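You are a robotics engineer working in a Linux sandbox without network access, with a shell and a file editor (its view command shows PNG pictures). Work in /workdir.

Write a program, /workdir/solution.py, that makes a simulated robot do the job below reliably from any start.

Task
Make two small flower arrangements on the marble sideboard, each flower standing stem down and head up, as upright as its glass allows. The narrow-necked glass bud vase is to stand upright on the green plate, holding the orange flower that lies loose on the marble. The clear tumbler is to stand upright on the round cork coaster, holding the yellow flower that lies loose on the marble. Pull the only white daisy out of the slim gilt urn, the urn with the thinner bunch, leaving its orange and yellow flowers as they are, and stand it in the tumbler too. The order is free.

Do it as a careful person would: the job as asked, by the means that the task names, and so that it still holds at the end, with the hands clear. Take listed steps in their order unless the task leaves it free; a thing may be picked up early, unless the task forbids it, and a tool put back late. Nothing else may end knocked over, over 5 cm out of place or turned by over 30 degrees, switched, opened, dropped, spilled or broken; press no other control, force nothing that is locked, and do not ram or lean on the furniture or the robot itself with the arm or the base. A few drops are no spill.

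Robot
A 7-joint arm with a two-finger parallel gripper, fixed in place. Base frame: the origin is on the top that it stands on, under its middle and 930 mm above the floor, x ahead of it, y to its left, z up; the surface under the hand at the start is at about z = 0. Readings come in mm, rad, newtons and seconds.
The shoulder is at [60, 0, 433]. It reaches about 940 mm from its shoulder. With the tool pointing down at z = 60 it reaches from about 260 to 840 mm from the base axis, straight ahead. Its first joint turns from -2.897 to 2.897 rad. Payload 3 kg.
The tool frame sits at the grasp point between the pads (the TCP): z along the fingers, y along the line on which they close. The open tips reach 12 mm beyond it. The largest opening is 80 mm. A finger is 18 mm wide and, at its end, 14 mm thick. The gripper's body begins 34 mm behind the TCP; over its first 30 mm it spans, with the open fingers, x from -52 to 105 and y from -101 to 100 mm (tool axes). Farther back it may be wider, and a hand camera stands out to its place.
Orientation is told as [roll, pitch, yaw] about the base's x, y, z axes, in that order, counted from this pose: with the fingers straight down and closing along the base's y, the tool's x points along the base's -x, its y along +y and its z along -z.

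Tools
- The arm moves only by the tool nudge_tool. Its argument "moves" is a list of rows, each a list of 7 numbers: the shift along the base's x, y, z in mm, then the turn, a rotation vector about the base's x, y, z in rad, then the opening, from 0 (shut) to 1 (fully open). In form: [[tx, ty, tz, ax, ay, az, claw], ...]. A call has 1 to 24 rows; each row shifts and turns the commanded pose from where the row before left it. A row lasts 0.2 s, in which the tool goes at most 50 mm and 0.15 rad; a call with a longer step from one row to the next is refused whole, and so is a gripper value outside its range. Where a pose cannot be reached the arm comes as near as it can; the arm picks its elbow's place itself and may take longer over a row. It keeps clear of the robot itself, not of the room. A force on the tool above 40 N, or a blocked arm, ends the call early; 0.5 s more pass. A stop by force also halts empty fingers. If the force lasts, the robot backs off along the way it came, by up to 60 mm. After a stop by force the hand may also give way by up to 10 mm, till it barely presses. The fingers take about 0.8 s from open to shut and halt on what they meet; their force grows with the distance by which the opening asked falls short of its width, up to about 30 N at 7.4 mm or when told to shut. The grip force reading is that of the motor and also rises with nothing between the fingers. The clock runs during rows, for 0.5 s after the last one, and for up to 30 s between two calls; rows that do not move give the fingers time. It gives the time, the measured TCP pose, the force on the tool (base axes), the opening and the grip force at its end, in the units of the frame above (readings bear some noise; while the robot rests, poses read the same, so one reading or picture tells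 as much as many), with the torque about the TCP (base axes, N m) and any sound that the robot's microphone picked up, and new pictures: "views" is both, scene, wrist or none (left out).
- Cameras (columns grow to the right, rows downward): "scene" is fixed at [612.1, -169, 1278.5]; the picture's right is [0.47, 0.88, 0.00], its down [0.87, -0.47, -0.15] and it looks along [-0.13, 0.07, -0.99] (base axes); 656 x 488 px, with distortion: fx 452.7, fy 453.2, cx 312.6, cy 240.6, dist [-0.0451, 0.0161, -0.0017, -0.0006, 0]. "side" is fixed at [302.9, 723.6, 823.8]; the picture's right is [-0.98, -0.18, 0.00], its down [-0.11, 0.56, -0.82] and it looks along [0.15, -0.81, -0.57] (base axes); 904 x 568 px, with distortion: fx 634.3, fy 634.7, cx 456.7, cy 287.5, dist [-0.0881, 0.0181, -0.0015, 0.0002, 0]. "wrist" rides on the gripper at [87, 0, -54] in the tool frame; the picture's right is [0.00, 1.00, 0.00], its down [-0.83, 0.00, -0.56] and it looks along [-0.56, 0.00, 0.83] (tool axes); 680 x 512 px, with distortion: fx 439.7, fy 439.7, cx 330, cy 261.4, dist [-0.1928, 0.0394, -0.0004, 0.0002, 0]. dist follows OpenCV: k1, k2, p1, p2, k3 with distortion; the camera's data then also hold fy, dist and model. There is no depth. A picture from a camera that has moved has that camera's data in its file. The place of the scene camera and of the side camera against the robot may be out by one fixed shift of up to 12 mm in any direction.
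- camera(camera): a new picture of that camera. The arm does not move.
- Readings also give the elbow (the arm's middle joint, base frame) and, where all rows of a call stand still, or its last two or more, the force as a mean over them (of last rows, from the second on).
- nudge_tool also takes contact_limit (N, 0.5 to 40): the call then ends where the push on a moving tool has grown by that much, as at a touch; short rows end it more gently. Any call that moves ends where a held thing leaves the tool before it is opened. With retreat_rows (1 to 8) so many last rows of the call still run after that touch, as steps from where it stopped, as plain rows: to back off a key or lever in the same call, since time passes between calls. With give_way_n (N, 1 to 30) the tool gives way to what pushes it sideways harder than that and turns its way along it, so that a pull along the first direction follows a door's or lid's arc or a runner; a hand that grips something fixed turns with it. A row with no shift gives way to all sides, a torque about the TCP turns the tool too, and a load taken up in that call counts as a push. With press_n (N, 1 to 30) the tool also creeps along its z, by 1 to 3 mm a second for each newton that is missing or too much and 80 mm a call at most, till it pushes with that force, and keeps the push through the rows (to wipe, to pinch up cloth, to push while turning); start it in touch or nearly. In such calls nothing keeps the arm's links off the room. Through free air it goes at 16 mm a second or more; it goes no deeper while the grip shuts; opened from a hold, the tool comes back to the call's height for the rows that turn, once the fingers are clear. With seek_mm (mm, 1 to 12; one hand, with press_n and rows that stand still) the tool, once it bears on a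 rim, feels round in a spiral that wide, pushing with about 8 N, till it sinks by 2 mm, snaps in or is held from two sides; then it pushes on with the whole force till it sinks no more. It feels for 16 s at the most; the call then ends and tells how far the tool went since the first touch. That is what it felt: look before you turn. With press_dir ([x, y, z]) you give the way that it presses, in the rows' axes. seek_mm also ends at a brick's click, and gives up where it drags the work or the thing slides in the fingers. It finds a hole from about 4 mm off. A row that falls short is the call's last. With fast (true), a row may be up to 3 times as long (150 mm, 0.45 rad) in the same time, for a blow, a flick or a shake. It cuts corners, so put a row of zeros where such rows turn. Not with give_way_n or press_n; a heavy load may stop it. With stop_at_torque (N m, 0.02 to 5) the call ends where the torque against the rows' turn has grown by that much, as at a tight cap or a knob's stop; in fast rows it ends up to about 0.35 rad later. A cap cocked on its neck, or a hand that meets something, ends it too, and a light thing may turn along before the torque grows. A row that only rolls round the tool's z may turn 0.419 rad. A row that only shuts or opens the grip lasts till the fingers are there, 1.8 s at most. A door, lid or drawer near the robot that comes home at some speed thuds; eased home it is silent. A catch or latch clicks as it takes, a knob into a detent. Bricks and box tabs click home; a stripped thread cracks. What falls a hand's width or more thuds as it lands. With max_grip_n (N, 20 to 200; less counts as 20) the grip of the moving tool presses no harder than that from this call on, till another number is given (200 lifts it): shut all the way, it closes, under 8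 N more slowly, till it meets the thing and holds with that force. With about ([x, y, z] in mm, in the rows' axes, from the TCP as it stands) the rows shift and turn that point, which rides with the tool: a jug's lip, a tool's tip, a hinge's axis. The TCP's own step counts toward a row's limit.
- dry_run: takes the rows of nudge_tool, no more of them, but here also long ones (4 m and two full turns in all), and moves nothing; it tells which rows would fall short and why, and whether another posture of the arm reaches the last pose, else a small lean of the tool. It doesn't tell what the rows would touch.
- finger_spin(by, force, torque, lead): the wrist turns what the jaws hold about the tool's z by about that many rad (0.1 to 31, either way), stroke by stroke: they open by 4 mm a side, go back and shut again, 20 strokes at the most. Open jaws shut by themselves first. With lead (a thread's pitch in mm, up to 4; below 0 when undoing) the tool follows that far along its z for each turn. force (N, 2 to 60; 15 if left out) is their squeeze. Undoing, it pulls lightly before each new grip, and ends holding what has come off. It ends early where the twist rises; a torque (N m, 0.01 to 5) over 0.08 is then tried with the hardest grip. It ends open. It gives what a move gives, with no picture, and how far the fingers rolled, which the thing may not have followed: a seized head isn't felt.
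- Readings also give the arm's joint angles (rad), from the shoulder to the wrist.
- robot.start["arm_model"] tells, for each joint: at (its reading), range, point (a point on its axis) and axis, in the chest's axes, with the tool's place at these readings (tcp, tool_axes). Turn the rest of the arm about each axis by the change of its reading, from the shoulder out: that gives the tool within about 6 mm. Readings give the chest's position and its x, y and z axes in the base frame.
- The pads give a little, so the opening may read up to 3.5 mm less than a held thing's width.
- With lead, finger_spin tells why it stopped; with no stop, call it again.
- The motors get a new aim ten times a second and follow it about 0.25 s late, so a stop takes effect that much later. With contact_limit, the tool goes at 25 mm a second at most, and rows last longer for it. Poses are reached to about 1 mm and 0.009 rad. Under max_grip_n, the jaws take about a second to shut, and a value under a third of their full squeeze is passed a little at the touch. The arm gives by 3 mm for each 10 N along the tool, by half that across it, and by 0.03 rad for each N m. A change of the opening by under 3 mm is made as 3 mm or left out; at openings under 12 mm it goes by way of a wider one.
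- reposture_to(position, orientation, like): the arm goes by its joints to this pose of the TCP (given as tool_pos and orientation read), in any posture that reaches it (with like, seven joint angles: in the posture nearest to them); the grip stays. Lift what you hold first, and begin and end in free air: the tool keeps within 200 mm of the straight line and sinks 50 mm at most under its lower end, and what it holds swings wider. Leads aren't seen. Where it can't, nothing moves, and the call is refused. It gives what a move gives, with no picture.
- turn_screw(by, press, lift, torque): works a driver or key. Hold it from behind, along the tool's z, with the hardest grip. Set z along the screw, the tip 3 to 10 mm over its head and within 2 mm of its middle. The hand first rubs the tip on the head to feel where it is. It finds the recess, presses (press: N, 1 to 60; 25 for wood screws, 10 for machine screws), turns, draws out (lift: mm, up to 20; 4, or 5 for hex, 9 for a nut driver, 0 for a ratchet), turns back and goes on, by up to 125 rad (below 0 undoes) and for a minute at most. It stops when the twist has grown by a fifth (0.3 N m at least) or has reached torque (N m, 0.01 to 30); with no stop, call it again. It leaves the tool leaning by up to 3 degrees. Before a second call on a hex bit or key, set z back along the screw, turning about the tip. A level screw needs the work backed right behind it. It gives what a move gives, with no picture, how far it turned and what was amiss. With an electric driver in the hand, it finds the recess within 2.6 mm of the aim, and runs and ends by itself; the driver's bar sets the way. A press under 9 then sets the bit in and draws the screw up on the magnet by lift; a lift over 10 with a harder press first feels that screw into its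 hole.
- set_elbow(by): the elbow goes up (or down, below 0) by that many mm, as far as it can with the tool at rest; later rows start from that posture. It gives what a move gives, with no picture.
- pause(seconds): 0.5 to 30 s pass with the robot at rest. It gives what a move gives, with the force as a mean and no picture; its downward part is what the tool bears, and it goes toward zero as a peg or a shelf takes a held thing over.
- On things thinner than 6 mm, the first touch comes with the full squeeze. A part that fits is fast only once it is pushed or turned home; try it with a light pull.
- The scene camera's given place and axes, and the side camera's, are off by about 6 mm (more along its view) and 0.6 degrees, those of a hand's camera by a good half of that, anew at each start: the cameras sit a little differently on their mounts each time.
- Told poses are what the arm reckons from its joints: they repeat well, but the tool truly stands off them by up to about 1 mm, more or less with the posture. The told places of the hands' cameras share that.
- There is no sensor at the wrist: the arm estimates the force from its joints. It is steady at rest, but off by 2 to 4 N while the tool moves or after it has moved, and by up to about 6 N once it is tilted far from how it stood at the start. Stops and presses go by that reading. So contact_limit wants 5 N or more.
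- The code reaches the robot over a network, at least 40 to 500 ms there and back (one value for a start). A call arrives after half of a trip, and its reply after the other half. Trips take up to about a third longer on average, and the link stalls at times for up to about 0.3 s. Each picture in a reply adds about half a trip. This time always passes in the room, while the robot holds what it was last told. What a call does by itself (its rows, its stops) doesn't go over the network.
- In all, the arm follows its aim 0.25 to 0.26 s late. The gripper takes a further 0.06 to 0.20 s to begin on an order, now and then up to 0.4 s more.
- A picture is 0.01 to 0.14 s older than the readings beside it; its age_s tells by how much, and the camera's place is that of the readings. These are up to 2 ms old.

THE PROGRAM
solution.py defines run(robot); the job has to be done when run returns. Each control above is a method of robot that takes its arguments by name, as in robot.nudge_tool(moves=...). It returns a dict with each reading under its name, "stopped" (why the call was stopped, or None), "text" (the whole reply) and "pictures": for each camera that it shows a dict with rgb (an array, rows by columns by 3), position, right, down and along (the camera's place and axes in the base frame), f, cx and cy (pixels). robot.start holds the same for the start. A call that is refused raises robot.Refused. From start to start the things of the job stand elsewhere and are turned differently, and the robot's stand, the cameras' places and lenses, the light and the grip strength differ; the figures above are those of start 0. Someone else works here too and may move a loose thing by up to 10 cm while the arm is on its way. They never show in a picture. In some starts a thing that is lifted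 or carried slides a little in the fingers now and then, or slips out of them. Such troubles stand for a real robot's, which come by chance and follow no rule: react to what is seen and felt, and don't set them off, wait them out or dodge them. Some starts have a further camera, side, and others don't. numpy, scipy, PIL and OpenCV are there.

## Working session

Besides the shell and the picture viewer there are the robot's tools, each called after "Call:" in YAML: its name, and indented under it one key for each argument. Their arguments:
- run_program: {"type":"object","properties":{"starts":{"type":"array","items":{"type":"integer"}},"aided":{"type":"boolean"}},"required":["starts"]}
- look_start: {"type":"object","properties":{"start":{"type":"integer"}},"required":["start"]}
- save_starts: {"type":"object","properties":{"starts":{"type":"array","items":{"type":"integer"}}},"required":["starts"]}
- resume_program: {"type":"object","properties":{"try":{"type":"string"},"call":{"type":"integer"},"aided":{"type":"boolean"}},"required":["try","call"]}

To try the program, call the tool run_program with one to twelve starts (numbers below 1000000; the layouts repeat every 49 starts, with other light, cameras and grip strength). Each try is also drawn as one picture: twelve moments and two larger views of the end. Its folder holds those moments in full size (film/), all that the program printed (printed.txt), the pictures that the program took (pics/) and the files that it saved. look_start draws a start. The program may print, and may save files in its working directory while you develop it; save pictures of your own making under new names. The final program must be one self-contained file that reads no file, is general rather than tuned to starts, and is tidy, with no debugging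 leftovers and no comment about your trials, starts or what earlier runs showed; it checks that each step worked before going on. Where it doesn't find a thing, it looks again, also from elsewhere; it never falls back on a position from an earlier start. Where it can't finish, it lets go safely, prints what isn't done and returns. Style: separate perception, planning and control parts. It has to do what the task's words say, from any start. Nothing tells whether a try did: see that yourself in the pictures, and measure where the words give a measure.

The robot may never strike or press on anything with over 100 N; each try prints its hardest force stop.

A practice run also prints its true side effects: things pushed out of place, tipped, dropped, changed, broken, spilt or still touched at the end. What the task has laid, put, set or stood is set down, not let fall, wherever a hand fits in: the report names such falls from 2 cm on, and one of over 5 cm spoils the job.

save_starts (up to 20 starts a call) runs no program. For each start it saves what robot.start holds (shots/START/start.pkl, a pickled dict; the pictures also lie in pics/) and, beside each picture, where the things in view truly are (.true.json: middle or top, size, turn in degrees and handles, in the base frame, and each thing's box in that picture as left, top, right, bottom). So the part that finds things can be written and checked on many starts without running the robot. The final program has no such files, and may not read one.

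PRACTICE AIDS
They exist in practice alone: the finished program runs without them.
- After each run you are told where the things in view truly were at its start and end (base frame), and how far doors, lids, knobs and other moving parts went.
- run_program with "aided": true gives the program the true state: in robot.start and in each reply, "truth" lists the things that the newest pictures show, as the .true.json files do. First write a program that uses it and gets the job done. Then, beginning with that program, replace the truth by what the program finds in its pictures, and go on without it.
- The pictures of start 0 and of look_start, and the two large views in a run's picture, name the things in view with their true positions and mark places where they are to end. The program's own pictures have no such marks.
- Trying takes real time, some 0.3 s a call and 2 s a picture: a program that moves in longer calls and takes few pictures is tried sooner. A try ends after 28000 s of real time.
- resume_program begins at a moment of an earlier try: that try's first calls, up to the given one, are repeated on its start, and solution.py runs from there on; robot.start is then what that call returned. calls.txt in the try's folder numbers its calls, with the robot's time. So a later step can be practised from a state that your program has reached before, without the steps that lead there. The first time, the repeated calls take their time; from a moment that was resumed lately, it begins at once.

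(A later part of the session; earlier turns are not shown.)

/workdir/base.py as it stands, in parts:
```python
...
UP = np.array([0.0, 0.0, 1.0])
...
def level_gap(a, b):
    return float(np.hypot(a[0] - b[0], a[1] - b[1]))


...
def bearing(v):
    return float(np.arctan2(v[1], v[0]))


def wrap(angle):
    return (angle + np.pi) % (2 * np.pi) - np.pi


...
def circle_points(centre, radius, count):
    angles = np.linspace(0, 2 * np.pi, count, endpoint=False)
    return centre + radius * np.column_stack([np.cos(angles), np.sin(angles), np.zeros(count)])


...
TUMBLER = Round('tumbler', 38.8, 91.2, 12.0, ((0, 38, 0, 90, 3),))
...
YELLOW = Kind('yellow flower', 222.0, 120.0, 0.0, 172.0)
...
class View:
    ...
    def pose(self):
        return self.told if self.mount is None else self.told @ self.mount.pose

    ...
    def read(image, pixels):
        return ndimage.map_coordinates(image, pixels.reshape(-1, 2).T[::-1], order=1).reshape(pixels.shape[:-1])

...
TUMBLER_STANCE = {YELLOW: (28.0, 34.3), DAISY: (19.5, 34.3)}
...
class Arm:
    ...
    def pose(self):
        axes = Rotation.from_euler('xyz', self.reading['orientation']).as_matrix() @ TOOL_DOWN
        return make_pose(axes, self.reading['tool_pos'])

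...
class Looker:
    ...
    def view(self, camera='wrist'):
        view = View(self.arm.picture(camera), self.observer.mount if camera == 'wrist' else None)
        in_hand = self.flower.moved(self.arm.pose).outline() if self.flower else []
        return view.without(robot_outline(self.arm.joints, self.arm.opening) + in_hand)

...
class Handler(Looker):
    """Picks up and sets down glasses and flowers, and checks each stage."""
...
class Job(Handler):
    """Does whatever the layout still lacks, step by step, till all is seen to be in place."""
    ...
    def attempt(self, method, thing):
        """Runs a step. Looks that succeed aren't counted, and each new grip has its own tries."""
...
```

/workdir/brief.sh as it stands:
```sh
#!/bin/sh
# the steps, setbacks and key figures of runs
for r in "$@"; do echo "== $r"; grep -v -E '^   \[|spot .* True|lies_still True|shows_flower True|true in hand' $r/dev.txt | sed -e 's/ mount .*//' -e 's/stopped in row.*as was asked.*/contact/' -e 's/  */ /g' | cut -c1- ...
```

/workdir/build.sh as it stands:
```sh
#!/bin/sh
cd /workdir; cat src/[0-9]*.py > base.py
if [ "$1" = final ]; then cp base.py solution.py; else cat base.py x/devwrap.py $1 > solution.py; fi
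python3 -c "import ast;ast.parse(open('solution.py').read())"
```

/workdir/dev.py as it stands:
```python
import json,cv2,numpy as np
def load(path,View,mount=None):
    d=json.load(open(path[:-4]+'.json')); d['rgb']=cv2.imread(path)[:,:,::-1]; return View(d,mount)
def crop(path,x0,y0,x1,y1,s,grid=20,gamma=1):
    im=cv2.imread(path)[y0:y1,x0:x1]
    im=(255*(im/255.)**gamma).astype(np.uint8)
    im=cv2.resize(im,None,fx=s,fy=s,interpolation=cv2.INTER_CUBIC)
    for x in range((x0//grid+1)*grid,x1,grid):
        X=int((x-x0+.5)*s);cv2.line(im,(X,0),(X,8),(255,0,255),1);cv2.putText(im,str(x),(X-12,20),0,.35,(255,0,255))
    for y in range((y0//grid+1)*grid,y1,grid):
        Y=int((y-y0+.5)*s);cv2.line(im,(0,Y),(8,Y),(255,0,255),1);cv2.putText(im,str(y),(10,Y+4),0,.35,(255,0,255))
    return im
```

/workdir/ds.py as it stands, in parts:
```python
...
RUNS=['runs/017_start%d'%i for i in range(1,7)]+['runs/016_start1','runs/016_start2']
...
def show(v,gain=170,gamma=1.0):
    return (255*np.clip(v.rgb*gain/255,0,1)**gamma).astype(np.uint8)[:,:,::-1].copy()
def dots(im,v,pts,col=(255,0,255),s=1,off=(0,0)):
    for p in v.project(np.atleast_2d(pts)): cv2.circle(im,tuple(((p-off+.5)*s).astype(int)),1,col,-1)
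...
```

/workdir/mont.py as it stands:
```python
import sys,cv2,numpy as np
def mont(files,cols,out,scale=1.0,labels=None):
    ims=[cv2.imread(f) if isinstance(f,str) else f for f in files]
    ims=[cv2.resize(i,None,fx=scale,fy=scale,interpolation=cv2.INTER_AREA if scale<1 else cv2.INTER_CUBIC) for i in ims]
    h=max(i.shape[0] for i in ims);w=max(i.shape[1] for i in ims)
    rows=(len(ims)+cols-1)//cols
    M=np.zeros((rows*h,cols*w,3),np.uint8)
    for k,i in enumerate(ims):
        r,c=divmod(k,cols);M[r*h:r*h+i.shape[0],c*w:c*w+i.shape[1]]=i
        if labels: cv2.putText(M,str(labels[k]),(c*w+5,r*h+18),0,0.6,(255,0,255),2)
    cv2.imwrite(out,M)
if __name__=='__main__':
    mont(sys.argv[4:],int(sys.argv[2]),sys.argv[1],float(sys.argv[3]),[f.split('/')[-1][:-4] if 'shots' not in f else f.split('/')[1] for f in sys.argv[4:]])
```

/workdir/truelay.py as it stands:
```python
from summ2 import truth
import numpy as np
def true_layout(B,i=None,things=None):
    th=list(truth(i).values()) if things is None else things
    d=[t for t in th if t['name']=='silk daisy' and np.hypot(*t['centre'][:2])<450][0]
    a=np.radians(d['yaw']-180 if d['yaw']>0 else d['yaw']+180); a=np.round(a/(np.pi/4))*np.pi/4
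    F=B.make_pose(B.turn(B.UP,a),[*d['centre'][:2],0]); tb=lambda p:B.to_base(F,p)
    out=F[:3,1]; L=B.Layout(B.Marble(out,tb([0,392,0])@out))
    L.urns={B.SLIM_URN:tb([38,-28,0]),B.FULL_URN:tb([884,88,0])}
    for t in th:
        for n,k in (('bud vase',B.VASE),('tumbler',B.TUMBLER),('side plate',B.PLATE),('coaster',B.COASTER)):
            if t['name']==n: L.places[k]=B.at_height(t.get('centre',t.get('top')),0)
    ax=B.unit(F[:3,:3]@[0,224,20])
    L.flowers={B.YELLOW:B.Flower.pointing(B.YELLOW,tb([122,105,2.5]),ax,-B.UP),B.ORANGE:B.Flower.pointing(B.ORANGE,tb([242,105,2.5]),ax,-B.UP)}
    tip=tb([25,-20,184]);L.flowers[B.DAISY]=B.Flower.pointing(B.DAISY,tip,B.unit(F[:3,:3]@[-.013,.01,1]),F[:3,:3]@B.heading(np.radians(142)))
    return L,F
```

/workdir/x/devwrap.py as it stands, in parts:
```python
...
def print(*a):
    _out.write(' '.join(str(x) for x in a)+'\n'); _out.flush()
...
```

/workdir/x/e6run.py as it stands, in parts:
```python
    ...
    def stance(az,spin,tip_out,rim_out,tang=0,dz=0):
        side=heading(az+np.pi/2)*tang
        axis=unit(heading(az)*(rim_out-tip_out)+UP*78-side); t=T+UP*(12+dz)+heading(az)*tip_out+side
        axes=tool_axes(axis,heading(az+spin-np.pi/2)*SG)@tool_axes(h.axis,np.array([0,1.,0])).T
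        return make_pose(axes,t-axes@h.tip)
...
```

```bash
cd /workdir && ./brief.sh runs/022_start1 | head -120
```

```text
== runs/022_start1
search t 1 cpu 1
 spot green plate False [713.6 -13.7 0. ] err [1.6 3.3]
 spot tumbler False [ 906.8 -104.1 0. ] err [ 4.8 -2.1]
 match white daisy slim urn 3 -0.01 0.69 tilt 0.9 tip [-14.7 3.6 0. ] true tilt 1 off [ 18.6 -24.5 -20.5]
 match yellow flower tumbler 3 0.25 0.00 tilt 35.6 tip [ 22.9 -20.9 0. ] 
 match orange flower bud vase 3 0.17 0.00 tilt 13.4 tip [ 15.9 -18. 0. ] 
 match orange flower None 3 0.71 0.60 tilt 84.8 tip [ 362.2 -129.6 2.5] true tilt 85 off [ 3.3 0.4 -0.2]
 match yellow flower None 3 0.70 0.56 tilt 84.8 tip [ 483.7 -129.7 2.5] true tilt 85 off [ 3.7 0.4 -0.2]
pick_glass bud vase t 17 cpu 7
place_glass bud vase t 50 cpu 8
 touch 12.7 contact
pick_glass tumbler t 64 cpu 8
place_glass tumbler t 90 cpu 10
 touch 15.0 contact
inspect tumbler t 103 cpu 10
pick_flower yellow flower t 114 cpu 10
 match yellow flower None 1 0.95 0.67 tilt 84.8 tip [ 360.8 -130.3 2.5] true tilt 85 off [ 1. -0.3 -0.2]
 match yellow flower None 2 0.88 0.79 tilt 84.8 tip [ 360.8 -130.4 2.5] true tilt 85 off [ 0.6 -0.3 -0.2]
insert_flower yellow flower t 137 cpu 12
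 track [-0. -0. -0. 0. 0.] 0.64 tilt 85.0 true tilt 85 off [-0.6 -0.1 0. ]
 track [ 0.4 -0.2 -4.9 -0. -0.6] 0.33 tilt 83.5 true tilt 83 off [-0.6 0.3 0.7]
 track [-0.6 -0.5 -9.8 0. -1. ] 0.25 tilt 15.3 true tilt 16 off [ 0.4 -0.3 -1.2]
 track [ -0.5 -0.8 -10. -0. -1.2] 0.25 tilt 10.4 true tilt 11 off [ 0. 0.6 -1.1]
 track [-0.4 -0.3 -9.4 -0. -0.5] 0.24 tilt 9.8 true tilt 11 off [ 0.1 -1.4 -0.9]
 track [-0.5 -0.6 -9.8 0. -0.7] 0.26 tilt 4.9 true tilt 6 off [ 0.2 -0.5 -0.8]
 touch 4.8 contact
 track [-0.5 -0.5 -9.7 -0. -1.6] 0.26 tilt 4.9 true tilt 6 off [ 0.6 -0.8 -0.9]
inspect tumbler t 178 cpu 17
 match yellow flower tumbler 2 0.68 0.75 tilt 38.7 tip [-13.8 26.5 0. ] true tilt 39 off [ 0.5 -0.1 -0.7]
pick_flower yellow flower t 189 cpu 18
 match yellow flower tumbler 2 0.70 0.72 tilt 38.5 tip [-13.5 26.3 0. ] true tilt 39 off [ 0.7 0. -0.4]
 match yellow flower tumbler 3 0.68 0.76 tilt 38.5 tip [-13.7 26.6 0. ] true tilt 39 off [ 0.5 0.2 -0.4]
insert_flower yellow flower t 217 cpu 20
 track [0. 0. 0. 0. 0.] 0.56 tilt 38.1 true tilt 39 off [ 0.2 -0.2 -0.1]
 track [0. 0. 0. 0. 0.] 0.40 tilt 95.3 true tilt 96 off [-0.6 -0. -0.3]
 track [ 0.1 0.3 -1.9 -0. -0.3] 0.35 tilt 12.4 true tilt 13 off [-0.6 -0.3 0.6]
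 track [ 0.1 0.2 -1.9 -0. -0.4] 0.36 tilt 10.0 true tilt 11 off [-0.5 -0.2 0.2]
 track [ 0.1 0.1 -2. -0. 0.1] 0.37 tilt 10.4 true tilt 11 off [-0.6 0.7 0.9]
 track [ 0.2 -0.1 -2.1 -0. -0.2] 0.38 tilt 4.8 true tilt 5 off [-0.5 0.2 0.2]
 touch 7.1 contact
 track [ 0.2 -0.1 -2.5 -0. -0.6] 0.35 tilt 5.3 true tilt 6 off [-0.3 0.2 0.4]
inspect tumbler t 254 cpu 23
 match yellow flower tumbler 2 0.71 0.75 tilt 38.1 tip [-8.8 26.2 0. ] true tilt 40 off [ 1.4 -0.6 -0.9]
pick_flower yellow flower t 265 cpu 24
 match yellow flower tumbler 2 0.69 0.73 tilt 37.9 tip [-9.3 26.1 0. ] true tilt 40 off [ 1.3 -0.2 -0.7]
 match yellow flower tumbler 3 0.68 0.75 tilt 38.0 tip [-9.4 26.4 0. ] true tilt 40 off [ 1.2 -0.1 -0.8]
insert_flower yellow flower t 295 cpu 26
 track [0. 0. 0. 0. 0.] 0.49 tilt 38.5 true tilt 41 off [ 0.6 0.2 -1.2]
 track [0. 0. 0. 0. 0.] 0.37 tilt 95.4 true tilt 98 off [ 0.2 0.4 -1.2]
 track [-0. -0.2 -0.1 -0. -0.1] 0.36 tilt 10.4 true tilt 12 off [0. 0.4 0.1]
 track [ 0. -0. 0.1 -0. -0.1] 0.36 tilt 10.3 true tilt 12 off [-0. 0.3 -0.7]
 track [-0.1 -0.1 -0. 0. -0. ] 0.37 tilt 4.8 true tilt 7 off [-0.4 0.3 -0.1]
 touch 5.8 contact
 track [ 0. -0.4 -0.6 0.1 -0.1] 0.37 tilt 5.4 true tilt 7 off [ 0.3 0.5 -0.5]
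inspect tumbler t 330 cpu 28
 match yellow flower tumbler 2 0.71 0.76 tilt 38.4 tip [-10.5 26.9 0. ] true tilt 39 off [ 1.5 -0.4 -0.3]
pick_flower yellow flower t 341 cpu 29
 match yellow flower tumbler 2 0.70 0.74 tilt 37.9 tip [-10.4 26. 0. ] true tilt 39 off [ 1.8 -0.3 0.3]
 match yellow flower tumbler 3 0.69 0.76 tilt 38.3 tip [-10.7 26.6 0. ] true tilt 39 off [ 1.4 -0.3 -0.1]
insert_flower yellow flower t 371 cpu 31
 track [0. 0. 0. 0. 0.] 0.56 tilt 38.3 true tilt 39 off [ 0.7 -0.2 -0.2]
 track [0. 0. 0. 0. 0.] 0.44 tilt 95.4 true tilt 96 off [-1. -0.6 -0.9]
 track [0. 0. 0. 0. 0.] 0.40 tilt 10.4 true tilt 11 off [-0. -0.7 0.9]
 track [0. 0. 0. 0. 0.] 0.42 tilt 10.1 true tilt 11 off [ 0.3 -0. -0. ]
 track [0. 0. 0. 0. 0.] 0.42 tilt 4.8 true tilt 6 off [-0.4 -0.3 0.2]
 touch 6.7 contact
 track [ 0.1 -0. -0.2 0.1 -0.1] 0.40 tilt 4.8 true tilt 6 off [-0.1 -0.6 0.7]
inspect tumbler t 406 cpu 34
 match yellow flower tumbler 2 0.69 0.76 tilt 38.3 tip [-10.2 25.7 0. ] true tilt 40 off [ 0.8 -0.6 -1.1]
pick_flower yellow flower t 417 cpu 34
 match yellow flower tumbler 2 0.69 0.76 tilt 38.1 tip [-10.8 25.5 0. ] true tilt 40 off [ 0.8 -0.1 -0.8]
 match yellow flower tumbler 3 0.68 0.78 tilt 38.2 tip [-10.8 25.9 0. ] true tilt 40 off [ 0.6 -0.1 -1.1]
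insert_flower yellow flower t 447 cpu 36
 track [0. 0. 0. 0. 0.] 0.54 tilt 37.8 true tilt 40 off [ 0.1 -0.1 -0.9]
 track [0. 0. 0. 0. 0.] 0.43 tilt 95.1 true tilt 97 off [-0.1 0.3 -1.5]
 track [ 0.2 -0.3 -2.3 -0. -1.9] 0.33 tilt 12.5 true tilt 14 off [-0. 0.6 -0.6]
 track [ 0.3 -0.3 -2.2 -0. -1.9] 0.35 tilt 10.5 true tilt 12 off [-0.5 0.6 -0.4]
 track [ 0.2 -0.7 -2.5 -0. -2. ] 0.34 tilt 10.8 true tilt 12 off [-0.4 0.9 -0.7]
 track [ 0.2 -0.8 -2.7 -0. -2. ] 0.35 tilt 4.8 true tilt 6 off [-0.4 1.3 -0.1]
 touch 5.6 contact
 track [ 0.2 -0.7 -2.8 -0. -1.9] 0.33 tilt 4.9 true tilt 6 off [-0.3 0.3 -0.5]
inspect tumbler t 483 cpu 39
 match yellow flower tumbler 2 0.70 0.76 tilt 38.3 tip [-9.1 27.4 0. ] true tilt 39 off [ 1.2 -0. -0.2]
pick_flower white daisy t 495 cpu 40
 match white daisy slim urn 2 0.75 0.92 tilt 0.9 tip [-10.9 9.3 0. ] true tilt 1 off [ 22.1 -19. -20.5]
 match white daisy slim urn 3 0.58 0.93 tilt 0.9 tip [-10.7 9.1 0. ] true tilt 1 off [ 22.3 -19.2 -20.5]
insert_flower white daisy t 525 cpu 42
 track [0. 0. 0. 0. 0.] 0.26 tilt 1.5 true tilt 2 off [ 22.8 -19. -20. ]
 track [-0.2 0.5 -3.9 -0.3 -5.2] 0.19 tilt 55.0 true tilt 55 off [ 19.6 -25.7 13.4]
Setback: no way was found to the tumbler.
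insert_flower white daisy t 533 cpu 43
 track [-0.1 0.5 -3.8 -0.3 -5.1] 0.19 tilt 54.9 true tilt 55 off [ 19.6 -25.6 13.2]
 track [-1. -0.7 -5.5 -0.3 -5.2] 0.19 tilt 60.0 true tilt 58 off [ 27.1 -18.1 20.5]
Setback: no way was found to the tumbler.
insert_flower white daisy t 537 cpu 43
 track [-1. -0.8 -5.7 -0.3 -5. ] 0.20 tilt 60.1 true tilt 58 off [ 27.2 -18.2 20.9]
 track [-1.3 -0.5 -5.7 -0.3 -4.4] 0.19 tilt 60.1 true tilt 58 off [ 27.5 -18.4 20.6]
Setback: no way was found to the tumbler.
lay_flower_down white daisy t 541 cpu 44
 touch 13.9 contact
inspect tumbler t 557 cpu 44
 match yellow flower tumbler 2 0.69 0.80 tilt 38.7 tip [-10.4 29.2 0. ] true tilt 39 off [ 0.3 1.4 -0.6]
pick_flower white daisy t 569 cpu 45
 match white daisy None 2 0.92 0.00 tilt 90.0 tip [ 420.1 -351. 2.5] 
 match white daisy None 1 0.91 0.00 tilt 78.9 tip [422.6 -98.5 2.5] 
 begin a place to look from cost 4.8 posture off 0.07
 match white daisy None 3 0.91 0.00 tilt 78.9 tip [ 420.2 -351. 2.5] 
 match white daisy None 1 0.90 0.00 tilt 79.1 tip [435.1 -98.5 2.5] 
 begin a place to look from cost 6.7 posture off 0.05
 match white daisy None 4 0.93 0.00 tilt 78.9 tip [ 420.2 -350.9 2.5] 
 match white daisy None 1 1.03 0.00 tilt 90.0 tip [ 420.3 -350.3 2.5] 
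Setback: the white daisy is not where it was.
search t 598 cpu 48
 match white daisy slim urn 3 0.71 0.00 tilt 0.9 tip [-26.8 -28.3 0. ] 
 match white daisy tumbler 3 0.31 0.00 tilt 27.4 tip [20.6 23.2 0. ] 
 match white daisy None 3 0.49 0.00 tilt 78.9 tip [432.9 -98.7 2.5] 
 begin a place to look from cost 3.0 posture off 0.07
 match white daisy slim urn 2 0.19 0.00 tilt 0.9 tip [-29.1 29.6 0. ] 
 match white daisy tumbler 2 0.47 0.00 tilt 36.6 tip [ 19.9 -23.8 0. ] 
```

```bash
cd /workdir && ./brief.sh runs/022_start2 | grep -v -E "^ match .* (None|urn) [23] .* 0.00 " | head -75 | cut -c1-120
```

```text
== runs/022_start2
search t 1 cpu 1
 spot green plate False [ 578.9 -460. 0. ] err [-9.1 2. ]
 spot bud vase False [ 240.8 -442.1 -0. ] err [-4.2 2.9]
 spot tumbler False [ 500.5 -662.1 0. ] err [-8.5 5.9]
 match white daisy slim urn 3 0.32 0.69 tilt 0.9 tip [11.7 18.8 0. ] true tilt 1 off [ 13.3 -25.2 -20.5]
 match yellow flower tumbler 3 0.32 0.00 tilt 33.5 tip [ -4.6 -30.7 0. ] 
 match orange flower bud vase 3 0.17 0.00 tilt 11.8 tip [ 3.4 -23.8 0. ] 
 match yellow flower tumbler 2 0.06 0.00 tilt 37.2 tip [ 12.4 -25.8 0. ] 
 match orange flower bud vase 2 0.06 0.01 tilt 10.0 tip [ -9.6 -21.9 0. ] 
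 match orange flower None 2 0.31 0.71 tilt 84.8 tip [ 276.1 -396.4 2.5] true tilt 85 off [-7.2 -0.9 -0.2]
 match yellow flower None 2 0.33 0.61 tilt 84.8 tip [ 192.6 -312. 2.5] true tilt 85 off [-5.4 -1.7 -0.2]
pick_glass bud vase t 34 cpu 9
 begin a place to look from cost 0.8 posture off 0.24
place_glass bud vase t 73 cpu 10
 touch 20.5 contact
pick_glass tumbler t 89 cpu 10
place_glass tumbler t 113 cpu 12
 touch 13.7 contact
inspect tumbler t 126 cpu 12
pick_flower yellow flower t 137 cpu 12
 match yellow flower None 1 0.93 0.83 tilt 84.8 tip [ 199.3 -313. 2.5] true tilt 85 off [ 0.6 -2. -0.2]
 match yellow flower None 2 0.86 0.81 tilt 84.8 tip [ 199.2 -312.9 2.5] true tilt 85 off [ 0.3 -1.7 -0.2]
insert_flower yellow flower t 163 cpu 14
 track [-0. 0. 0. 0. 0.5] 0.63 tilt 84.6 true tilt 84 off [ 0.4 -1.5 0.1]
 track [-0. 0.2 0.1 -0. -2. ] 0.45 tilt 78.3 true tilt 78 off [ 0.9 -0.7 -0.1]
 track [-0.1 0.2 0. -0.1 -3. ] 0.39 tilt 10.4 true tilt 10 off [ 1.2 -0.2 -0.2]
 track [ 0. -0.1 -0.1 -0.1 -1.3] 0.41 tilt 10.5 true tilt 10 off [ 2.1 0.3 -0.2]
 track [-0.1 0.1 -0.1 -0.1 -1.1] 0.42 tilt 4.8 true tilt 5 off [1.4 0.1 0. ]
 touch 6.1 contact
 track [ 0. 0. -0.1 -0.1 -0.5] 0.43 tilt 4.8 true tilt 5 off [ 2. -0.1 0.3]
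inspect tumbler t 209 cpu 18
 match yellow flower tumbler 2 0.80 0.89 tilt 4.3 tip [ -6. -30.4 0. ] true tilt 6 off [ 2.7 -3.9 0.2]
pick_flower white daisy t 222 cpu 18
 match white daisy slim urn 2 0.73 0.77 tilt 0.9 tip [-2.7 14. 0. ] true tilt 1 off [ -0.4 -29.8 -20.5]
 match white daisy slim urn 3 0.65 0.84 tilt 0.9 tip [-2.5 13.8 0. ] true tilt 1 off [ -0.2 -30. -20.5]
insert_flower white daisy t 258 cpu 20
 track [-0.2 1.7 2.3 0.3 0.8] 0.18 tilt 1.2 true tilt 1 off [ -0.3 -24.3 -22.1]
 track [-1.2 -0.3 -0.9 0.1 0.5] 0.16 tilt 55.0 true tilt 54 off [ 15.1 -32. 14.2]
 track [ 1.2 0.3 0.7 -0.3 -2.9] 0.15 tilt 18.2 true tilt 17 off [ 12. 16.5 -26.5]
 track [ 1.1 0. 0.4 -0.3 -3.7] 0.15 tilt 16.0 true tilt 15 off [ 11.7 18.2 -25.7]
 track [-0.6 1.8 1.9 0.1 4.4] 0.15 tilt 18.1 true tilt 16 off [ 11.3 15.7 -28.5]
 track [-1.8 0.8 0.3 0.1 5.5] 0.15 tilt 15.0 true tilt 14 off [ 13.5 20.1 -28.6]
 track [-1.3 1.5 1.2 0.1 5.3] 0.16 tilt 17.1 true tilt 16 off [ 11.9 17.1 -28.6]
 track [-0.5 1.6 1.6 -0. 2.9] 0.16 tilt 11.2 true tilt 9 off [ 12.6 18.3 -26.3]
 touch 5.0 contact
 track [-0.8 1.6 1.5 0.1 4.2] 0.16 tilt 11.1 true tilt 9 off [ 13.9 19.1 -26.7]
inspect tumbler t 308 cpu 24
 begin a place to look from cost 0.2 posture off 0.15
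 match white daisy tumbler 2 0.68 0.61 tilt 9.2 tip [12.8 16.6 0. ] true tilt 9 off [ 16.5 19.8 -24. ]
 match yellow flower tumbler 2 0.58 0.65 tilt 38.3 tip [ 6.2 23.4 0. ] true tilt 43 off [ 1.5 -4.4 -3.1]
pick_flower yellow flower t 320 cpu 25
 match yellow flower tumbler 2 0.52 0.60 tilt 38.9 tip [ 8.2 26.1 0. ] true tilt 43 off [ 1.5 -2.2 -3.9]
 begin take the yellow flower cost 7.1 posture off 0.01
 match yellow flower tumbler 3 0.54 0.62 tilt 39.8 tip [11.1 29. 0. ] true tilt 43 off [ 2.8 -0.2 -5. ]
insert_flower yellow flower t 363 cpu 27
 track [ 0.1 -0.2 -0.1 -0.1 -0.1] 0.50 tilt 39.9 true tilt 41 off [ 3.7 0.5 -3.1]
 track [ 0.2 -0.1 0.1 -0. -0.6] 0.33 tilt 80.2 true tilt 83 off [ 0.3 -4.2 -3.3]
Setback: no way was found to the tumbler.
insert_flower yellow flower t 374 cpu 28
 track [ 0.2 -0. 0.2 -0. -0.4] 0.32 tilt 80.2 true tilt 83 off [ 0.3 -4.2 -3.4]
 track [ 0.1 -0. 0.1 -0. 0. ] 0.36 tilt 85.2 true tilt 88 off [-1.5 -4. -2.7]
Setback: no way was found to the tumbler.
insert_flower yellow flower t 381 cpu 29
 track [ 0.1 -0.1 -0. -0. 0.2] 0.35 tilt 85.3 true tilt 88 off [-1.5 -4. -2.5]
 track [ 0.1 -0. 0.1 -0. -0.1] 0.37 tilt 85.2 true tilt 88 off [-1.5 -3.9 -2.7]
Setback: no way was found to the tumbler.
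lay_flower_down yellow flower t 386 cpu 30
 touch 11.1 contact
inspect tumbler t 406 cpu 30
 match white daisy tumbler 2 0.75 0.79 tilt 9.2 tip [13.5 16.9 0. ] true tilt 9 off [ 16.7 21.1 -24. ]
pick_flower yellow flower t 413 cpu 30
 match yellow flower None 1 0.94 0.63 tilt 84.8 tip [ 253.1 -550.9 2.5] true tilt 85 off [ 1.8 -1.8 -0.2]
 match yellow flower None 2 0.88 0.74 tilt 84.8 tip [ 253.1 -550.8 2.5] true tilt 85 off [ 1.6 -1.5 -0.2]
insert_flower yellow flower t 436 cpu 31
```

```bash
cd /workdir && ls x; python3 - <<'E'
from ds import *
for r in RUNS:
    L=lg.read(r); tb=None
    for e in L:
        for t in e['things']:
            if t['name']=='tumbler' and 'centre' in t: tb=np.array(t['centre'],float)
        if e['label'] in ('yellow flower down','yellow flower left','yellow flower check1','white daisy down','white daisy left','white daisy check1','orange flower check1'):
            print(r[5:],e['label'].ljust(22),[(t['name'][-5:],t['tilt'],(t['centre']-tb)[:2].tolist()) for t in e['things'] if t['name'] in('silk daisy','spare silk marigold') and B.level_gap(t['centre'],tb)<100], (e['pose'][:3,2]).round(2).tolist() if 'down' in e['label'] else '')
E
```

```text
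common.py
devwrap.py
e1.py
e2.py
e3.py
e3run.py
e4run.py
e5run.py
e6run.py
job0.py
job1.py
wall.pyTraceback (most recent call last):
  File "<stdin>", line 5, in <module>
KeyError: 'things'
```

```bash
cd /workdir && python3 - <<'E'
from ds import *
print(lg.read(RUNS[0])[5].keys())
for r in RUNS:
    L=lg.read(r); tb=None
    for e in L:
        th=e.get('truth') or []
        th=th['things'] if isinstance(th,dict) else th
        for t in th:
            if t['name']=='tumbler' and 'centre' in t: tb=np.array(t['centre'],float)
        if e['label'] in ('yellow flower down','yellow flower left','yellow flower check1','white daisy down','white daisy check1'):
            print(r[5:],e['label'][6:].ljust(14),[(t['name'][-5:],t['tilt'],(t['centre']-tb)[:2].tolist()) for t in th if t['name'] in('silk daisy','spare silk marigold') and B.level_gap(t['centre'],tb)<100], (e['pose'][:3,2]).round(2).tolist() if 'down' in e['label'] else '')
E
grep -n "STANCE" runs/017_start1/solution.py runs/016_start1/solution.py | head -4
```

```text
dict_keys(['label', 'camera', 'position', 'pose', 'opening', 'true', 'F', 'held', 'file'])
017_start1  flower down   [] [0.5, -0.86, -0.09]
017_start1  flower left   [] 
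017_start1  flower check1 [] 
017_start1 daisy down     [] [0.32, -0.8, -0.5]
017_start1 daisy check1   [] 
017_start2  flower down   [] [-0.5, -0.87, -0.02]
017_start2  flower left   [] 
017_start2  flower check1 [] 
017_start2 daisy down     [] [-0.33, -0.79, -0.51]
017_start2 daisy check1   [] 
017_start4  flower down   [] [0.84, 0.51, 0.17]
017_start4  flower left   [] 
017_start4  flower check1 [] 
017_start4 daisy down     [] [0.68, -0.53, -0.51]
017_start4 daisy check1   [] 
017_start5  flower down   [] [-0.5, -0.86, -0.1]
017_start5  flower left   [] 
017_start5  flower check1 [] 
017_start5 daisy down     [] [-0.61, -0.61, -0.51]
017_start5 daisy check1   [] 
017_start6  flower down   [] [-0.26, -0.96, -0.02]
017_start6  flower left   [] 
017_start6  flower check1 [] 
016_start1 daisy down     [] [-0.33, -0.78, -0.53]
016_start1 daisy check1   [] 
016_start1  flower down   [] [0.5, -0.87, 0.05]
016_start1  flower left   [] 
016_start1  flower check1 [] 
016_start2 daisy down     [] [-0.74, -0.43, -0.52]
016_start2 daisy check1   [] 
016_start2  flower down   [] [0.0, -1.0, 0.05]
016_start2  flower left   [] 
016_start2  flower check1 [] 
runs/017_start1/solution.py:938:TUMBLER_STANCE = {YELLOW: (27.5, 34.3), DAISY: (19.5, 34.3)}
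runs/017_start1/solution.py:1007:    at_floor, at_rim = TUMBLER_STANCE[kind]
runs/017_start1/solution.py:1256:        arm.move(ins.poses[3:4],8); s.shot(f'{n} left'); print('   STANCE',n,s.true[name]['tilt'])
runs/017_start1/solution.py:1262:        print('   STANCE',{k:s.true[k]['tilt'] for k in ('silk daisy','yellow flower','orange flower')})
```

```bash
cd /workdir && cat > x/stand.py <<'E'

_pr=print
def print(*a):
    if str(a[0]).startswith('#'): _pr(*a)
def _state(j,label):
    j.view('scene' if label=='end' else 'wrist'); th=_log[-1]['things']; tb=_true['tumbler']; out=j.stance.out; side=np.cross(UP,out)
    t=[t for t in th if t['name']=='spare silk marigold' and level_gap(t['centre'],tb)<90]
    if not t: return f'{label} -'
    t=t[0]; c=np.array(t['centre'])-tb
    return f"{label} {t['tilt']}({c@out:.0f},{c@side:.0f})"
_ins=insertion
def insertion(layout,held,stance,rooms=None):
    _J[0].stance=stance
    return _ins(layout,held,stance,rooms)
_lg=Handler.let_go
def _let_go(self,opening):
    if self.layout.held is not YELLOW: return _lg(self,opening)
    s=[_state(self,'held')]; _lg(self,opening); s.append(_state(self,'open')); self.arm.robot.pause(seconds=3); s.append(_state(self,'3s')); self.arm.robot.pause(seconds=8); s.append(_state(self,'11s'))
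    self.notes=s
Handler.let_go=_let_go
def run(robot):
    j=Job(robot)
    try:
        j.attempt(j.search,None); j.attempt(j.pick_glass,TUMBLER); j.attempt(j.place_glass,TUMBLER)
        for at_floor,at_rim in PARAMS:
            TUMBLER_STANCE[YELLOW]=(at_floor,at_rim)
            j.attempt(j.inspect,TUMBLER)
            j.layout.is_done=lambda t:False
            j.attempt(j.pick_flower,YELLOW); del j.layout.is_done
            if not j.layout.held: print('# no pick'); continue
            j.notes=[]; j.attempt(j.insert_flower,YELLOW)
            if j.layout.held: print('# no insertion'); break
            print('#',at_floor,at_rim,'az %.0f fingers %.0f'%(np.degrees(bearing(j.stance.out)),np.degrees(wrap(bearing(j.arm.pose[:3,2])-bearing(j.stance.out)))),*j.notes,_state(j,'end'))
    except Exception: print('#',traceback.format_exc())
    finally: pickle.dump(_log,open('log.pkl','wb'))
PARAMS=[(28,34.3),(30.5,35),(32,36.5),(26,35),(22,35)]
E
./build.sh x/stand.py
```

```text
(no output)
```

Call:
run_program:
  starts: [1,2,3,4]
  aided: true

```text
start 1: the program ran to its end; ended at 513 s after 282 calls; force stops 0; side effects: none; picture: runs/023_start1/film.png
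truly, at the start (base frame, mm): spare silk marigold middle [480.0, -16.0, 13.0], turned 180.0 degrees; bud vase top [487.0, -188.0, 12.0], turned 88.0 degrees; bud vase middle [487.0, -188.0, 75.0], turned 88.0 degrees; side plate top [712.0, -17.0, 6.0], turned 103.0 degrees; tumbler middle [902.0, -102.0, 46.0], turned -102.0 degrees; coaster top [691.0, -234.0, 6.0], turned 20.0 degrees; silk daisy middle [238.0, -235.0, 319.0], turned -180.0 degrees; tumbler top [902.0, -102.0, 12.0], turned -102.0 degrees; spare silk marigold middle [360.0, -16.0, 13.0], turned 180.0 degrees; silk marigold middle [323.0, -192.0, 289.0], turned -180.0 degrees; silk marigold middle [250.0, -178.0, 278.0], turned 180.0 degrees; silk marigold middle [343.0, -226.0, 288.0], turned 180.0 degrees; silk marigold middle [276.0, -180.0, 251.0], turned 180.0 degrees; silk marigold middle [350.0, -216.0, 251.0], turned 180.0 degrees; silk marigold middle [223.0, -184.0, 252.0], turned 179.0 degrees; silk marigold middle [353.0, -293.0, 282.0], turned -180.0 degrees
truly, at the end (base frame, mm): spare silk marigold middle [480.0, -16.0, 13.0], turned 180.0 degrees; bud vase middle [487.0, -188.0, 75.0], turned 88.0 degrees; side plate top [712.0, -17.0, 6.0], turned 103.0 degrees; tumbler middle [690.0, -237.0, 52.0], turned -154.0 degrees; coaster top [691.0, -235.0, 6.0], turned 20.0 degrees; silk daisy middle [238.0, -235.0, 319.0], turned -180.0 degrees; tumbler top [691.0, -237.0, 18.0], turned -154.0 degrees; spare silk marigold middle [681.0, -278.0, 108.0], turned -17.0 degrees; silk marigold middle [1008.0, -109.0, 275.0], turned -180.0 degrees; silk daisy middle [1012.0, -145.0, 253.0], turned -180.0 degrees; silk marigold middle [1019.0, -88.0, 251.0], turned -180.0 degrees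; silk marigold middle [1022.0, -187.0, 292.0], turned 180.0 degrees; silk marigold middle [1015.0, -216.0, 254.0], turned 180.0 degrees; silk marigold middle [1038.0, -109.0, 307.0], turned -180.0 degrees; silk marigold middle [1044.0, -71.0, 282.0], turned 180.0 degrees; side plate middle [712.0, -17.0, 10.0], turned 103.0 degrees
truly, parts that move: silver drawer slides from 0 (shut) to 400 (open) mm: 0 at the start, 0 to 0 on the way, 0 at the end; silver drawer ring turns from 0 (shut) to 120 (open) degrees: 0 at the start, 0 to 0 on the way, 0 at the end; candle drawer slides from 0 (shut) to 400 (open) mm: 0 at the start, 0 to 0 on the way, 0 at the end

start 2: the program ran to its end; ended at 611 s after 286 calls; force stops 0; side effects: none; picture: runs/023_start2/film.png
truly, at the start (base frame, mm): spare silk marigold middle [364.0, -315.0, 13.0], turned 135.0 degrees; bud vase top [245.0, -445.0, 12.0], turned 155.0 degrees; bud vase middle [245.0, -445.0, 75.0], turned 155.0 degrees; side plate top [588.0, -462.0, 6.0], turned 44.0 degrees; tumbler middle [509.0, -668.0, 46.0], turned -55.0 degrees; coaster top [366.0, -622.0, 6.0], turned 179.0 degrees; silk daisy middle [38.0, -299.0, 319.0], turned 135.0 degrees; tumbler top [509.0, -668.0, 12.0], turned -55.0 degrees; spare silk marigold middle [279.0, -230.0, 13.0], turned 135.0 degrees
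truly, at the end (base frame, mm): spare silk marigold middle [364.0, -315.0, 13.0], turned 135.0 degrees; bud vase top [245.0, -445.0, 12.0], turned 155.0 degrees; bud vase middle [245.0, -445.0, 75.0], turned 155.0 degrees; side plate top [588.0, -462.0, 6.0], turned 44.0 degrees; tumbler middle [362.0, -629.0, 52.0], turned -60.0 degrees; coaster top [366.0, -624.0, 6.0], turned 179.0 degrees; silk daisy middle [38.0, -299.0, 319.0], turned 135.0 degrees; tumbler top [362.0, -629.0, 18.0], turned -60.0 degrees; spare silk marigold middle [327.0, -651.0, 108.0], turned -60.0 degrees; silk marigold middle [672.0, -754.0, 275.0], turned 135.0 degrees; silk daisy middle [649.0, -782.0, 253.0], turned 135.0 degrees; silk marigold middle [694.0, -747.0, 251.0], turned 135.0 degrees; silk marigold middle [626.0, -820.0, 292.0], turned 135.0 degrees; silk marigold middle [600.0, -835.0, 254.0], turned 135.0 degrees; side plate middle [588.0, -462.0, 10.0], turned 44.0 degrees; silk marigold middle [693.0, -775.0, 307.0], turned 135.0 degrees
truly, parts that move: silver drawer slides from 0 (shut) to 400 (open) mm: 0 at the start, 0 to 0 on the way, 0 at the end; silver drawer ring turns from 0 (shut) to 120 (open) degrees: 0 at the start, 0 to 0 on the way, 0 at the end; drawer key turns from 0 (shut) to 90 (open) degrees: -0 at the start, -0 to -0 on the way, -0 at the end

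start 3: the program ran to its end; ended at 542 s after 291 calls; force stops 0; side effects: none; picture: runs/023_start3/film.png
truly, at the start (base frame, mm): spare silk marigold middle [380.0, -16.0, 13.0], turned 180.0 degrees; bud vase middle [331.0, -206.0, 75.0], turned 82.0 degrees; side plate top [704.0, 35.0, 6.0], turned -15.0 degrees; tumbler middle [846.0, -238.0, 46.0], turned 128.0 degrees; coaster top [474.0, -234.0, 6.0], turned -150.0 degrees; silk daisy middle [138.0, -235.0, 319.0], turned -180.0 degrees; tumbler top [846.0, -238.0, 12.0], turned 128.0 degrees; spare silk marigold middle [260.0, -16.0, 13.0], turned 180.0 degrees; silk marigold middle [243.0, -226.0, 288.0], turned 180.0 degrees; silk marigold middle [223.0, -192.0, 289.0], turned -180.0 degrees; silk marigold middle [253.0, -293.0, 282.0], turned -180.0 degrees; silk marigold middle [250.0, -216.0, 251.0], turned 180.0 degrees; silk marigold middle [253.0, -261.0, 251.0], turned -180.0 degrees; silk marigold middle [150.0, -178.0, 278.0], turned 180.0 degrees; silk marigold middle [231.0, -332.0, 285.0], turned 180.0 degrees; silk marigold middle [176.0, -180.0, 251.0], turned 180.0 degrees
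truly, at the end (base frame, mm): spare silk marigold middle [380.0, -16.0, 13.0], turned 180.0 degrees; bud vase top [331.0, -206.0, 12.0], turned 82.0 degrees; bud vase middle [331.0, -206.0, 75.0], turned 82.0 degrees; side plate top [704.0, 35.0, 6.0], turned -15.0 degrees; tumbler middle [475.0, -236.0, 52.0], turned 49.0 degrees; coaster top [474.0, -234.0, 6.0], turned -150.0 degrees; silk daisy middle [138.0, -235.0, 319.0], turned -180.0 degrees; tumbler top [475.0, -236.0, 18.0], turned 49.0 degrees; spare silk marigold middle [447.0, -267.0, 108.0], turned -38.0 degrees; silk marigold middle [908.0, -109.0, 275.0], turned -180.0 degrees; silk daisy middle [912.0, -145.0, 253.0], turned -180.0 degrees; silk marigold middle [922.0, -187.0, 292.0], turned 180.0 degrees; silk marigold middle [919.0, -88.0, 251.0], turned -180.0 degrees; silk marigold middle [915.0, -216.0, 254.0], turned 180.0 degrees; silk marigold middle [250.0, -216.0, 251.0], turned 180.0 degrees; silk marigold middle [938.0, -109.0, 307.0], turned -180.0 degrees
truly, parts that move: silver drawer slides from 0 (shut) to 400 (open) mm: 0 at the start, 0 to 0 on the way, 0 at the end; drawer key turns from 0 (shut) to 90 (open) degrees: -0 at the start, -0 to -0 on the way, -0 at the end; silver drawer ring turns from 0 (shut) to 120 (open) degrees: 0 at the start, 0 to 0 on the way, 0 at the end

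start 4: the program ran to its end; ended at 72 s after 37 calls; force stops 0; side effects: tumbler is still touched; picture: runs/023_start4/film.png
truly, at the start (base frame, mm): spare silk marigold middle [380.0, -16.0, 13.0], turned 180.0 degrees; bud vase top [341.0, -200.0, 12.0], turned 145.0 degrees; bud vase middle [341.0, -200.0, 75.0], turned 145.0 degrees; side plate top [629.0, 14.0, 6.0], turned 80.0 degrees; tumbler middle [851.0, -24.0, 46.0], turned -92.0 degrees; coaster top [820.0, -184.0, 6.0], turned 4.0 degrees; silk daisy middle [138.0, -235.0, 319.0], turned -180.0 degrees; tumbler top [851.0, -24.0, 12.0], turned -92.0 degrees; spare silk marigold middle [260.0, -16.0, 13.0], turned 180.0 degrees; silk marigold middle [223.0, -192.0, 289.0], turned -180.0 degrees; silk marigold middle [243.0, -226.0, 288.0], turned 180.0 degrees; silk marigold middle [250.0, -216.0, 251.0], turned 180.0 degrees; silk marigold middle [253.0, -293.0, 282.0], turned -180.0 degrees; silk marigold middle [150.0, -178.0, 278.0], turned 180.0 degrees; silk marigold middle [253.0, -261.0, 251.0], turned -180.0 degrees; silk marigold middle [176.0, -180.0, 251.0], turned 180.0 degrees
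truly, at the end (base frame, mm): spare silk marigold middle [380.0, -16.0, 13.0], turned 180.0 degrees; bud vase top [341.0, -200.0, 12.0], turned 145.0 degrees; bud vase middle [341.0, -200.0, 75.0], turned 145.0 degrees; side plate top [629.0, 14.0, 6.0], turned 80.0 degrees; tumbler middle [821.0, -186.0, 87.0], turned -92.0 degrees; coaster top [820.0, -184.0, 6.0], turned 4.0 degrees; silk daisy middle [138.0, -235.0, 319.0], turned -180.0 degrees; tumbler top [822.0, -186.0, 53.0], turned -92.0 degrees; spare silk marigold middle [260.0, -16.0, 13.0], turned 180.0 degrees; coaster middle [820.0, -184.0, 3.0], turned 4.0 degrees; silk daisy middle [912.0, -145.0, 253.0], turned -180.0 degrees; silk marigold middle [915.0, -216.0, 254.0], turned 180.0 degrees; silk marigold middle [919.0, -88.0, 251.0], turned -180.0 degrees; wide gilt urn middle [1015.0, -150.0, 134.0], turned 180.0 degrees; silk marigold middle [908.0, -109.0, 275.0], turned -180.0 degrees; silk marigold middle [946.0, -251.0, 253.0], turned -180.0 degrees
```

```bash
cd /workdir; tail -n 20 runs/023*/dev.txt
```

```text
==> runs/023_start1/dev.txt <==
# 28 34.3 az -105 fingers 0 held 6(36,1) open 39(41,1) 3s 39(41,1) 11s 39(41,1) end 39(41,1)
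# 30.5 35 az -105 fingers -0 held 4(38,1) open 3(37,2) 3s 3(37,2) 11s 3(37,2) end 3(37,2)
# 32 36.5 az -105 fingers -0 held 4(37,1) open 3(36,1) 3s 3(36,1) 11s 3(36,1) end 3(36,1)
# 26 35 az -105 fingers -0 held 7(39,1) open 6(38,2) 3s 6(38,2) 11s 6(38,2) end 6(38,2)
# 22 35 az -105 fingers 0 held 11(39,1) open 40(42,2) 3s 40(42,2) 11s 40(42,2) end 40(42,2)

==> runs/023_start2/dev.txt <==
# 28 34.3 az -120 fingers 0 held 6(37,0) open 39(41,1) 3s 39(41,1) 11s 39(41,1) end 39(41,1)
# 30.5 35 az -135 fingers 0 held 4(37,1) open 4(37,0) 3s 4(37,0) 11s 4(37,0) end 4(37,0)
# 32 36.5 az -150 fingers -0 held 4(36,1) open 4(36,1) 3s 4(36,1) 11s 4(36,1) end 4(36,1)
# 26 35 az -150 fingers 0 held 7(39,2) open 7(38,1) 3s 7(38,1) 11s 7(38,1) end 7(38,1)
# 22 35 az -150 fingers 0 held 10(40,1) open 39(41,2) 3s 39(41,2) 11s 39(41,2) end 39(41,2)

==> runs/023_start3/dev.txt <==
# 28 34.3 az -105 fingers -0 held 4(37,1) open 4(36,-1) 3s 4(36,-1) 11s 4(36,-1) end 4(36,-1)
# 30.5 35 az -150 fingers -0 held 4(36,1) open 5(36,0) 3s 5(36,0) 11s 5(36,0) end 5(36,0)
# 32 36.5 az -150 fingers -0 held 4(37,-0) open 3(35,-1) 3s 3(35,-1) 11s 3(35,-1) end 3(35,-1)
# 26 35 az -150 fingers -0 held 7(37,0) open 40(42,-2) 3s 40(42,-2) 11s 40(42,-2) end 40(42,-2)
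# 22 35 az -135 fingers -0 held 10(40,1) open 39(42,2) 3s 39(42,2) 11s 39(42,2) end 39(42,2)

==> runs/023_start4/dev.txt <==
# Traceback (most recent call last):
  File "solution.py", line 2421, in run
    j.attempt(j.inspect,TUMBLER)
    ~~~~~~~~~^^^^^^^^^^^^^^^^^^^
  File "solution.py", line 2388, in _attempt
    _att(self,method,thing)
    ~~~~^^^^^^^^^^^^^^^^^^^
  File "solution.py", line 2312, in attempt
    method(thing)
    ~~~~~~^^^^^^^
  File "solution.py", line 2062, in inspect
    views = self.locate(glass, 2, 150.0 - glass.height, 380.0, ASLANT) if kinds else self.locate(glass, 2)
                                                                                     ~~~~~~~~~~~^^^^^^^^^^
  File "solution.py", line 2034, in locate
    place, contents = layout.places[thing], layout.kinds_in(thing)
                      ~~~~~~~~~~~~~^^^^^^^
KeyError: Round(name='tumbler', radius=38.8, height=91.2, floor=12.0, rings=((0, 38, 0, 90, 3),))
```

```bash
cd /workdir && cat > t.py <<'E'
from ds import *
from mont import mont
L=lg.read('runs/022_start2'); ims=[];lab=[]
for e in L:
    if 200<e['t']<322:
        tb=np.array([366,-625,0]); print(e['label'],round(e['t']),[(t['name'][-5:],t['tilt'],(t['centre']-tb)[:2].tolist()) for t in e['things'] if t['name'] in('silk daisy','spare silk marigold') and B.level_gap(t['centre'],tb)<100])
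        if e['t']>275: ims.append(e['file']); lab.append(e['label'])
e=lg.read('runs/023_start4')[-1]; print(e['label'],e['places'])
ims=ims[:1]+ims[-6:]; lab=lab[:1]+lab[-6:]
v=view(e); im=show(v); im[v.open<.5]//=2; dots(im,v,B.circle_points(e['places']['cork coaster']+B.UP*3,.85*50.3,48)); ims.append(im); lab.append('023_4 '+e['label'])
mont(ims,4,'v/a.png',0.62,lab)
E
python3 t.py; tail -3 runs/023_start4/calls.txt
```

```text
31 look<locate 215 [('igold', 6, [-12.0, -37.0])]
32 look<locate 222 [('igold', 6, [-12.0, -37.0])]
33 look<study 230 [('igold', 6, [-12.0, -37.0])]
34 look<study 237 [('igold', 6, [-12.0, -37.0])]
35 pick_flower 245 [('igold', 6, [-12.0, -37.0])]
36 pick_flower 252 [('igold', 6, [-12.0, -37.0])]
37 follow_flower<insert_flower 259 [('igold', 6, [-12.0, -37.0])]
38 look<locate 267 [('daisy', 54, [29.0, -47.0]), ('igold', 6, [-12.0, -37.0])]
39 follow_flower<insert_flower 268 [('daisy', 54, [29.0, -47.0]), ('igold', 6, [-12.0, -37.0])]
40 follow_flower<insert_flower 275 [('daisy', 17, [6.0, 9.0]), ('igold', 6, [-12.0, -37.0])]
41 follow_flower<steer 278 [('daisy', 15, [8.0, 13.0]), ('igold', 6, [-12.0, -37.0])]
42 follow_flower<steer 284 [('daisy', 16, [7.0, 11.0]), ('igold', 6, [-12.0, -37.0])]
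43 follow_flower<steer 287 [('daisy', 14, [8.0, 13.0]), ('igold', 6, [-12.0, -37.0])]
44 follow_flower<steer 290 [('daisy', 16, [7.0, 11.0]), ('igold', 6, [-12.0, -37.0])]
45 follow_flower<steer 293 [('daisy', 9, [8.0, 12.0]), ('igold', 6, [-11.0, -37.0])]
46 follow_flower<insert_flower 297 [('daisy', 9, [7.0, 12.0]), ('igold', 43, [-12.0, -43.0])]
47 look<locate 312 [('daisy', 9, [6.0, 11.0]), ('igold', 43, [-12.0, -43.0])]
48 look<locate 320 [('daisy', 9, [6.0, 11.0]), ('igold', 43, [-12.0, -43.0])]
10 place_glass {'green plate': array([630.5,  12.8,   0. ]), 'cork coaster': array([ 822.7, -184.5,    0. ]), 'bud vase': array([ 342. , -200.8,   -0. ])}
35 67.5 s nudge_tool
36 71.2 s nudge_tool
37 72.1 s nudge_tool
```

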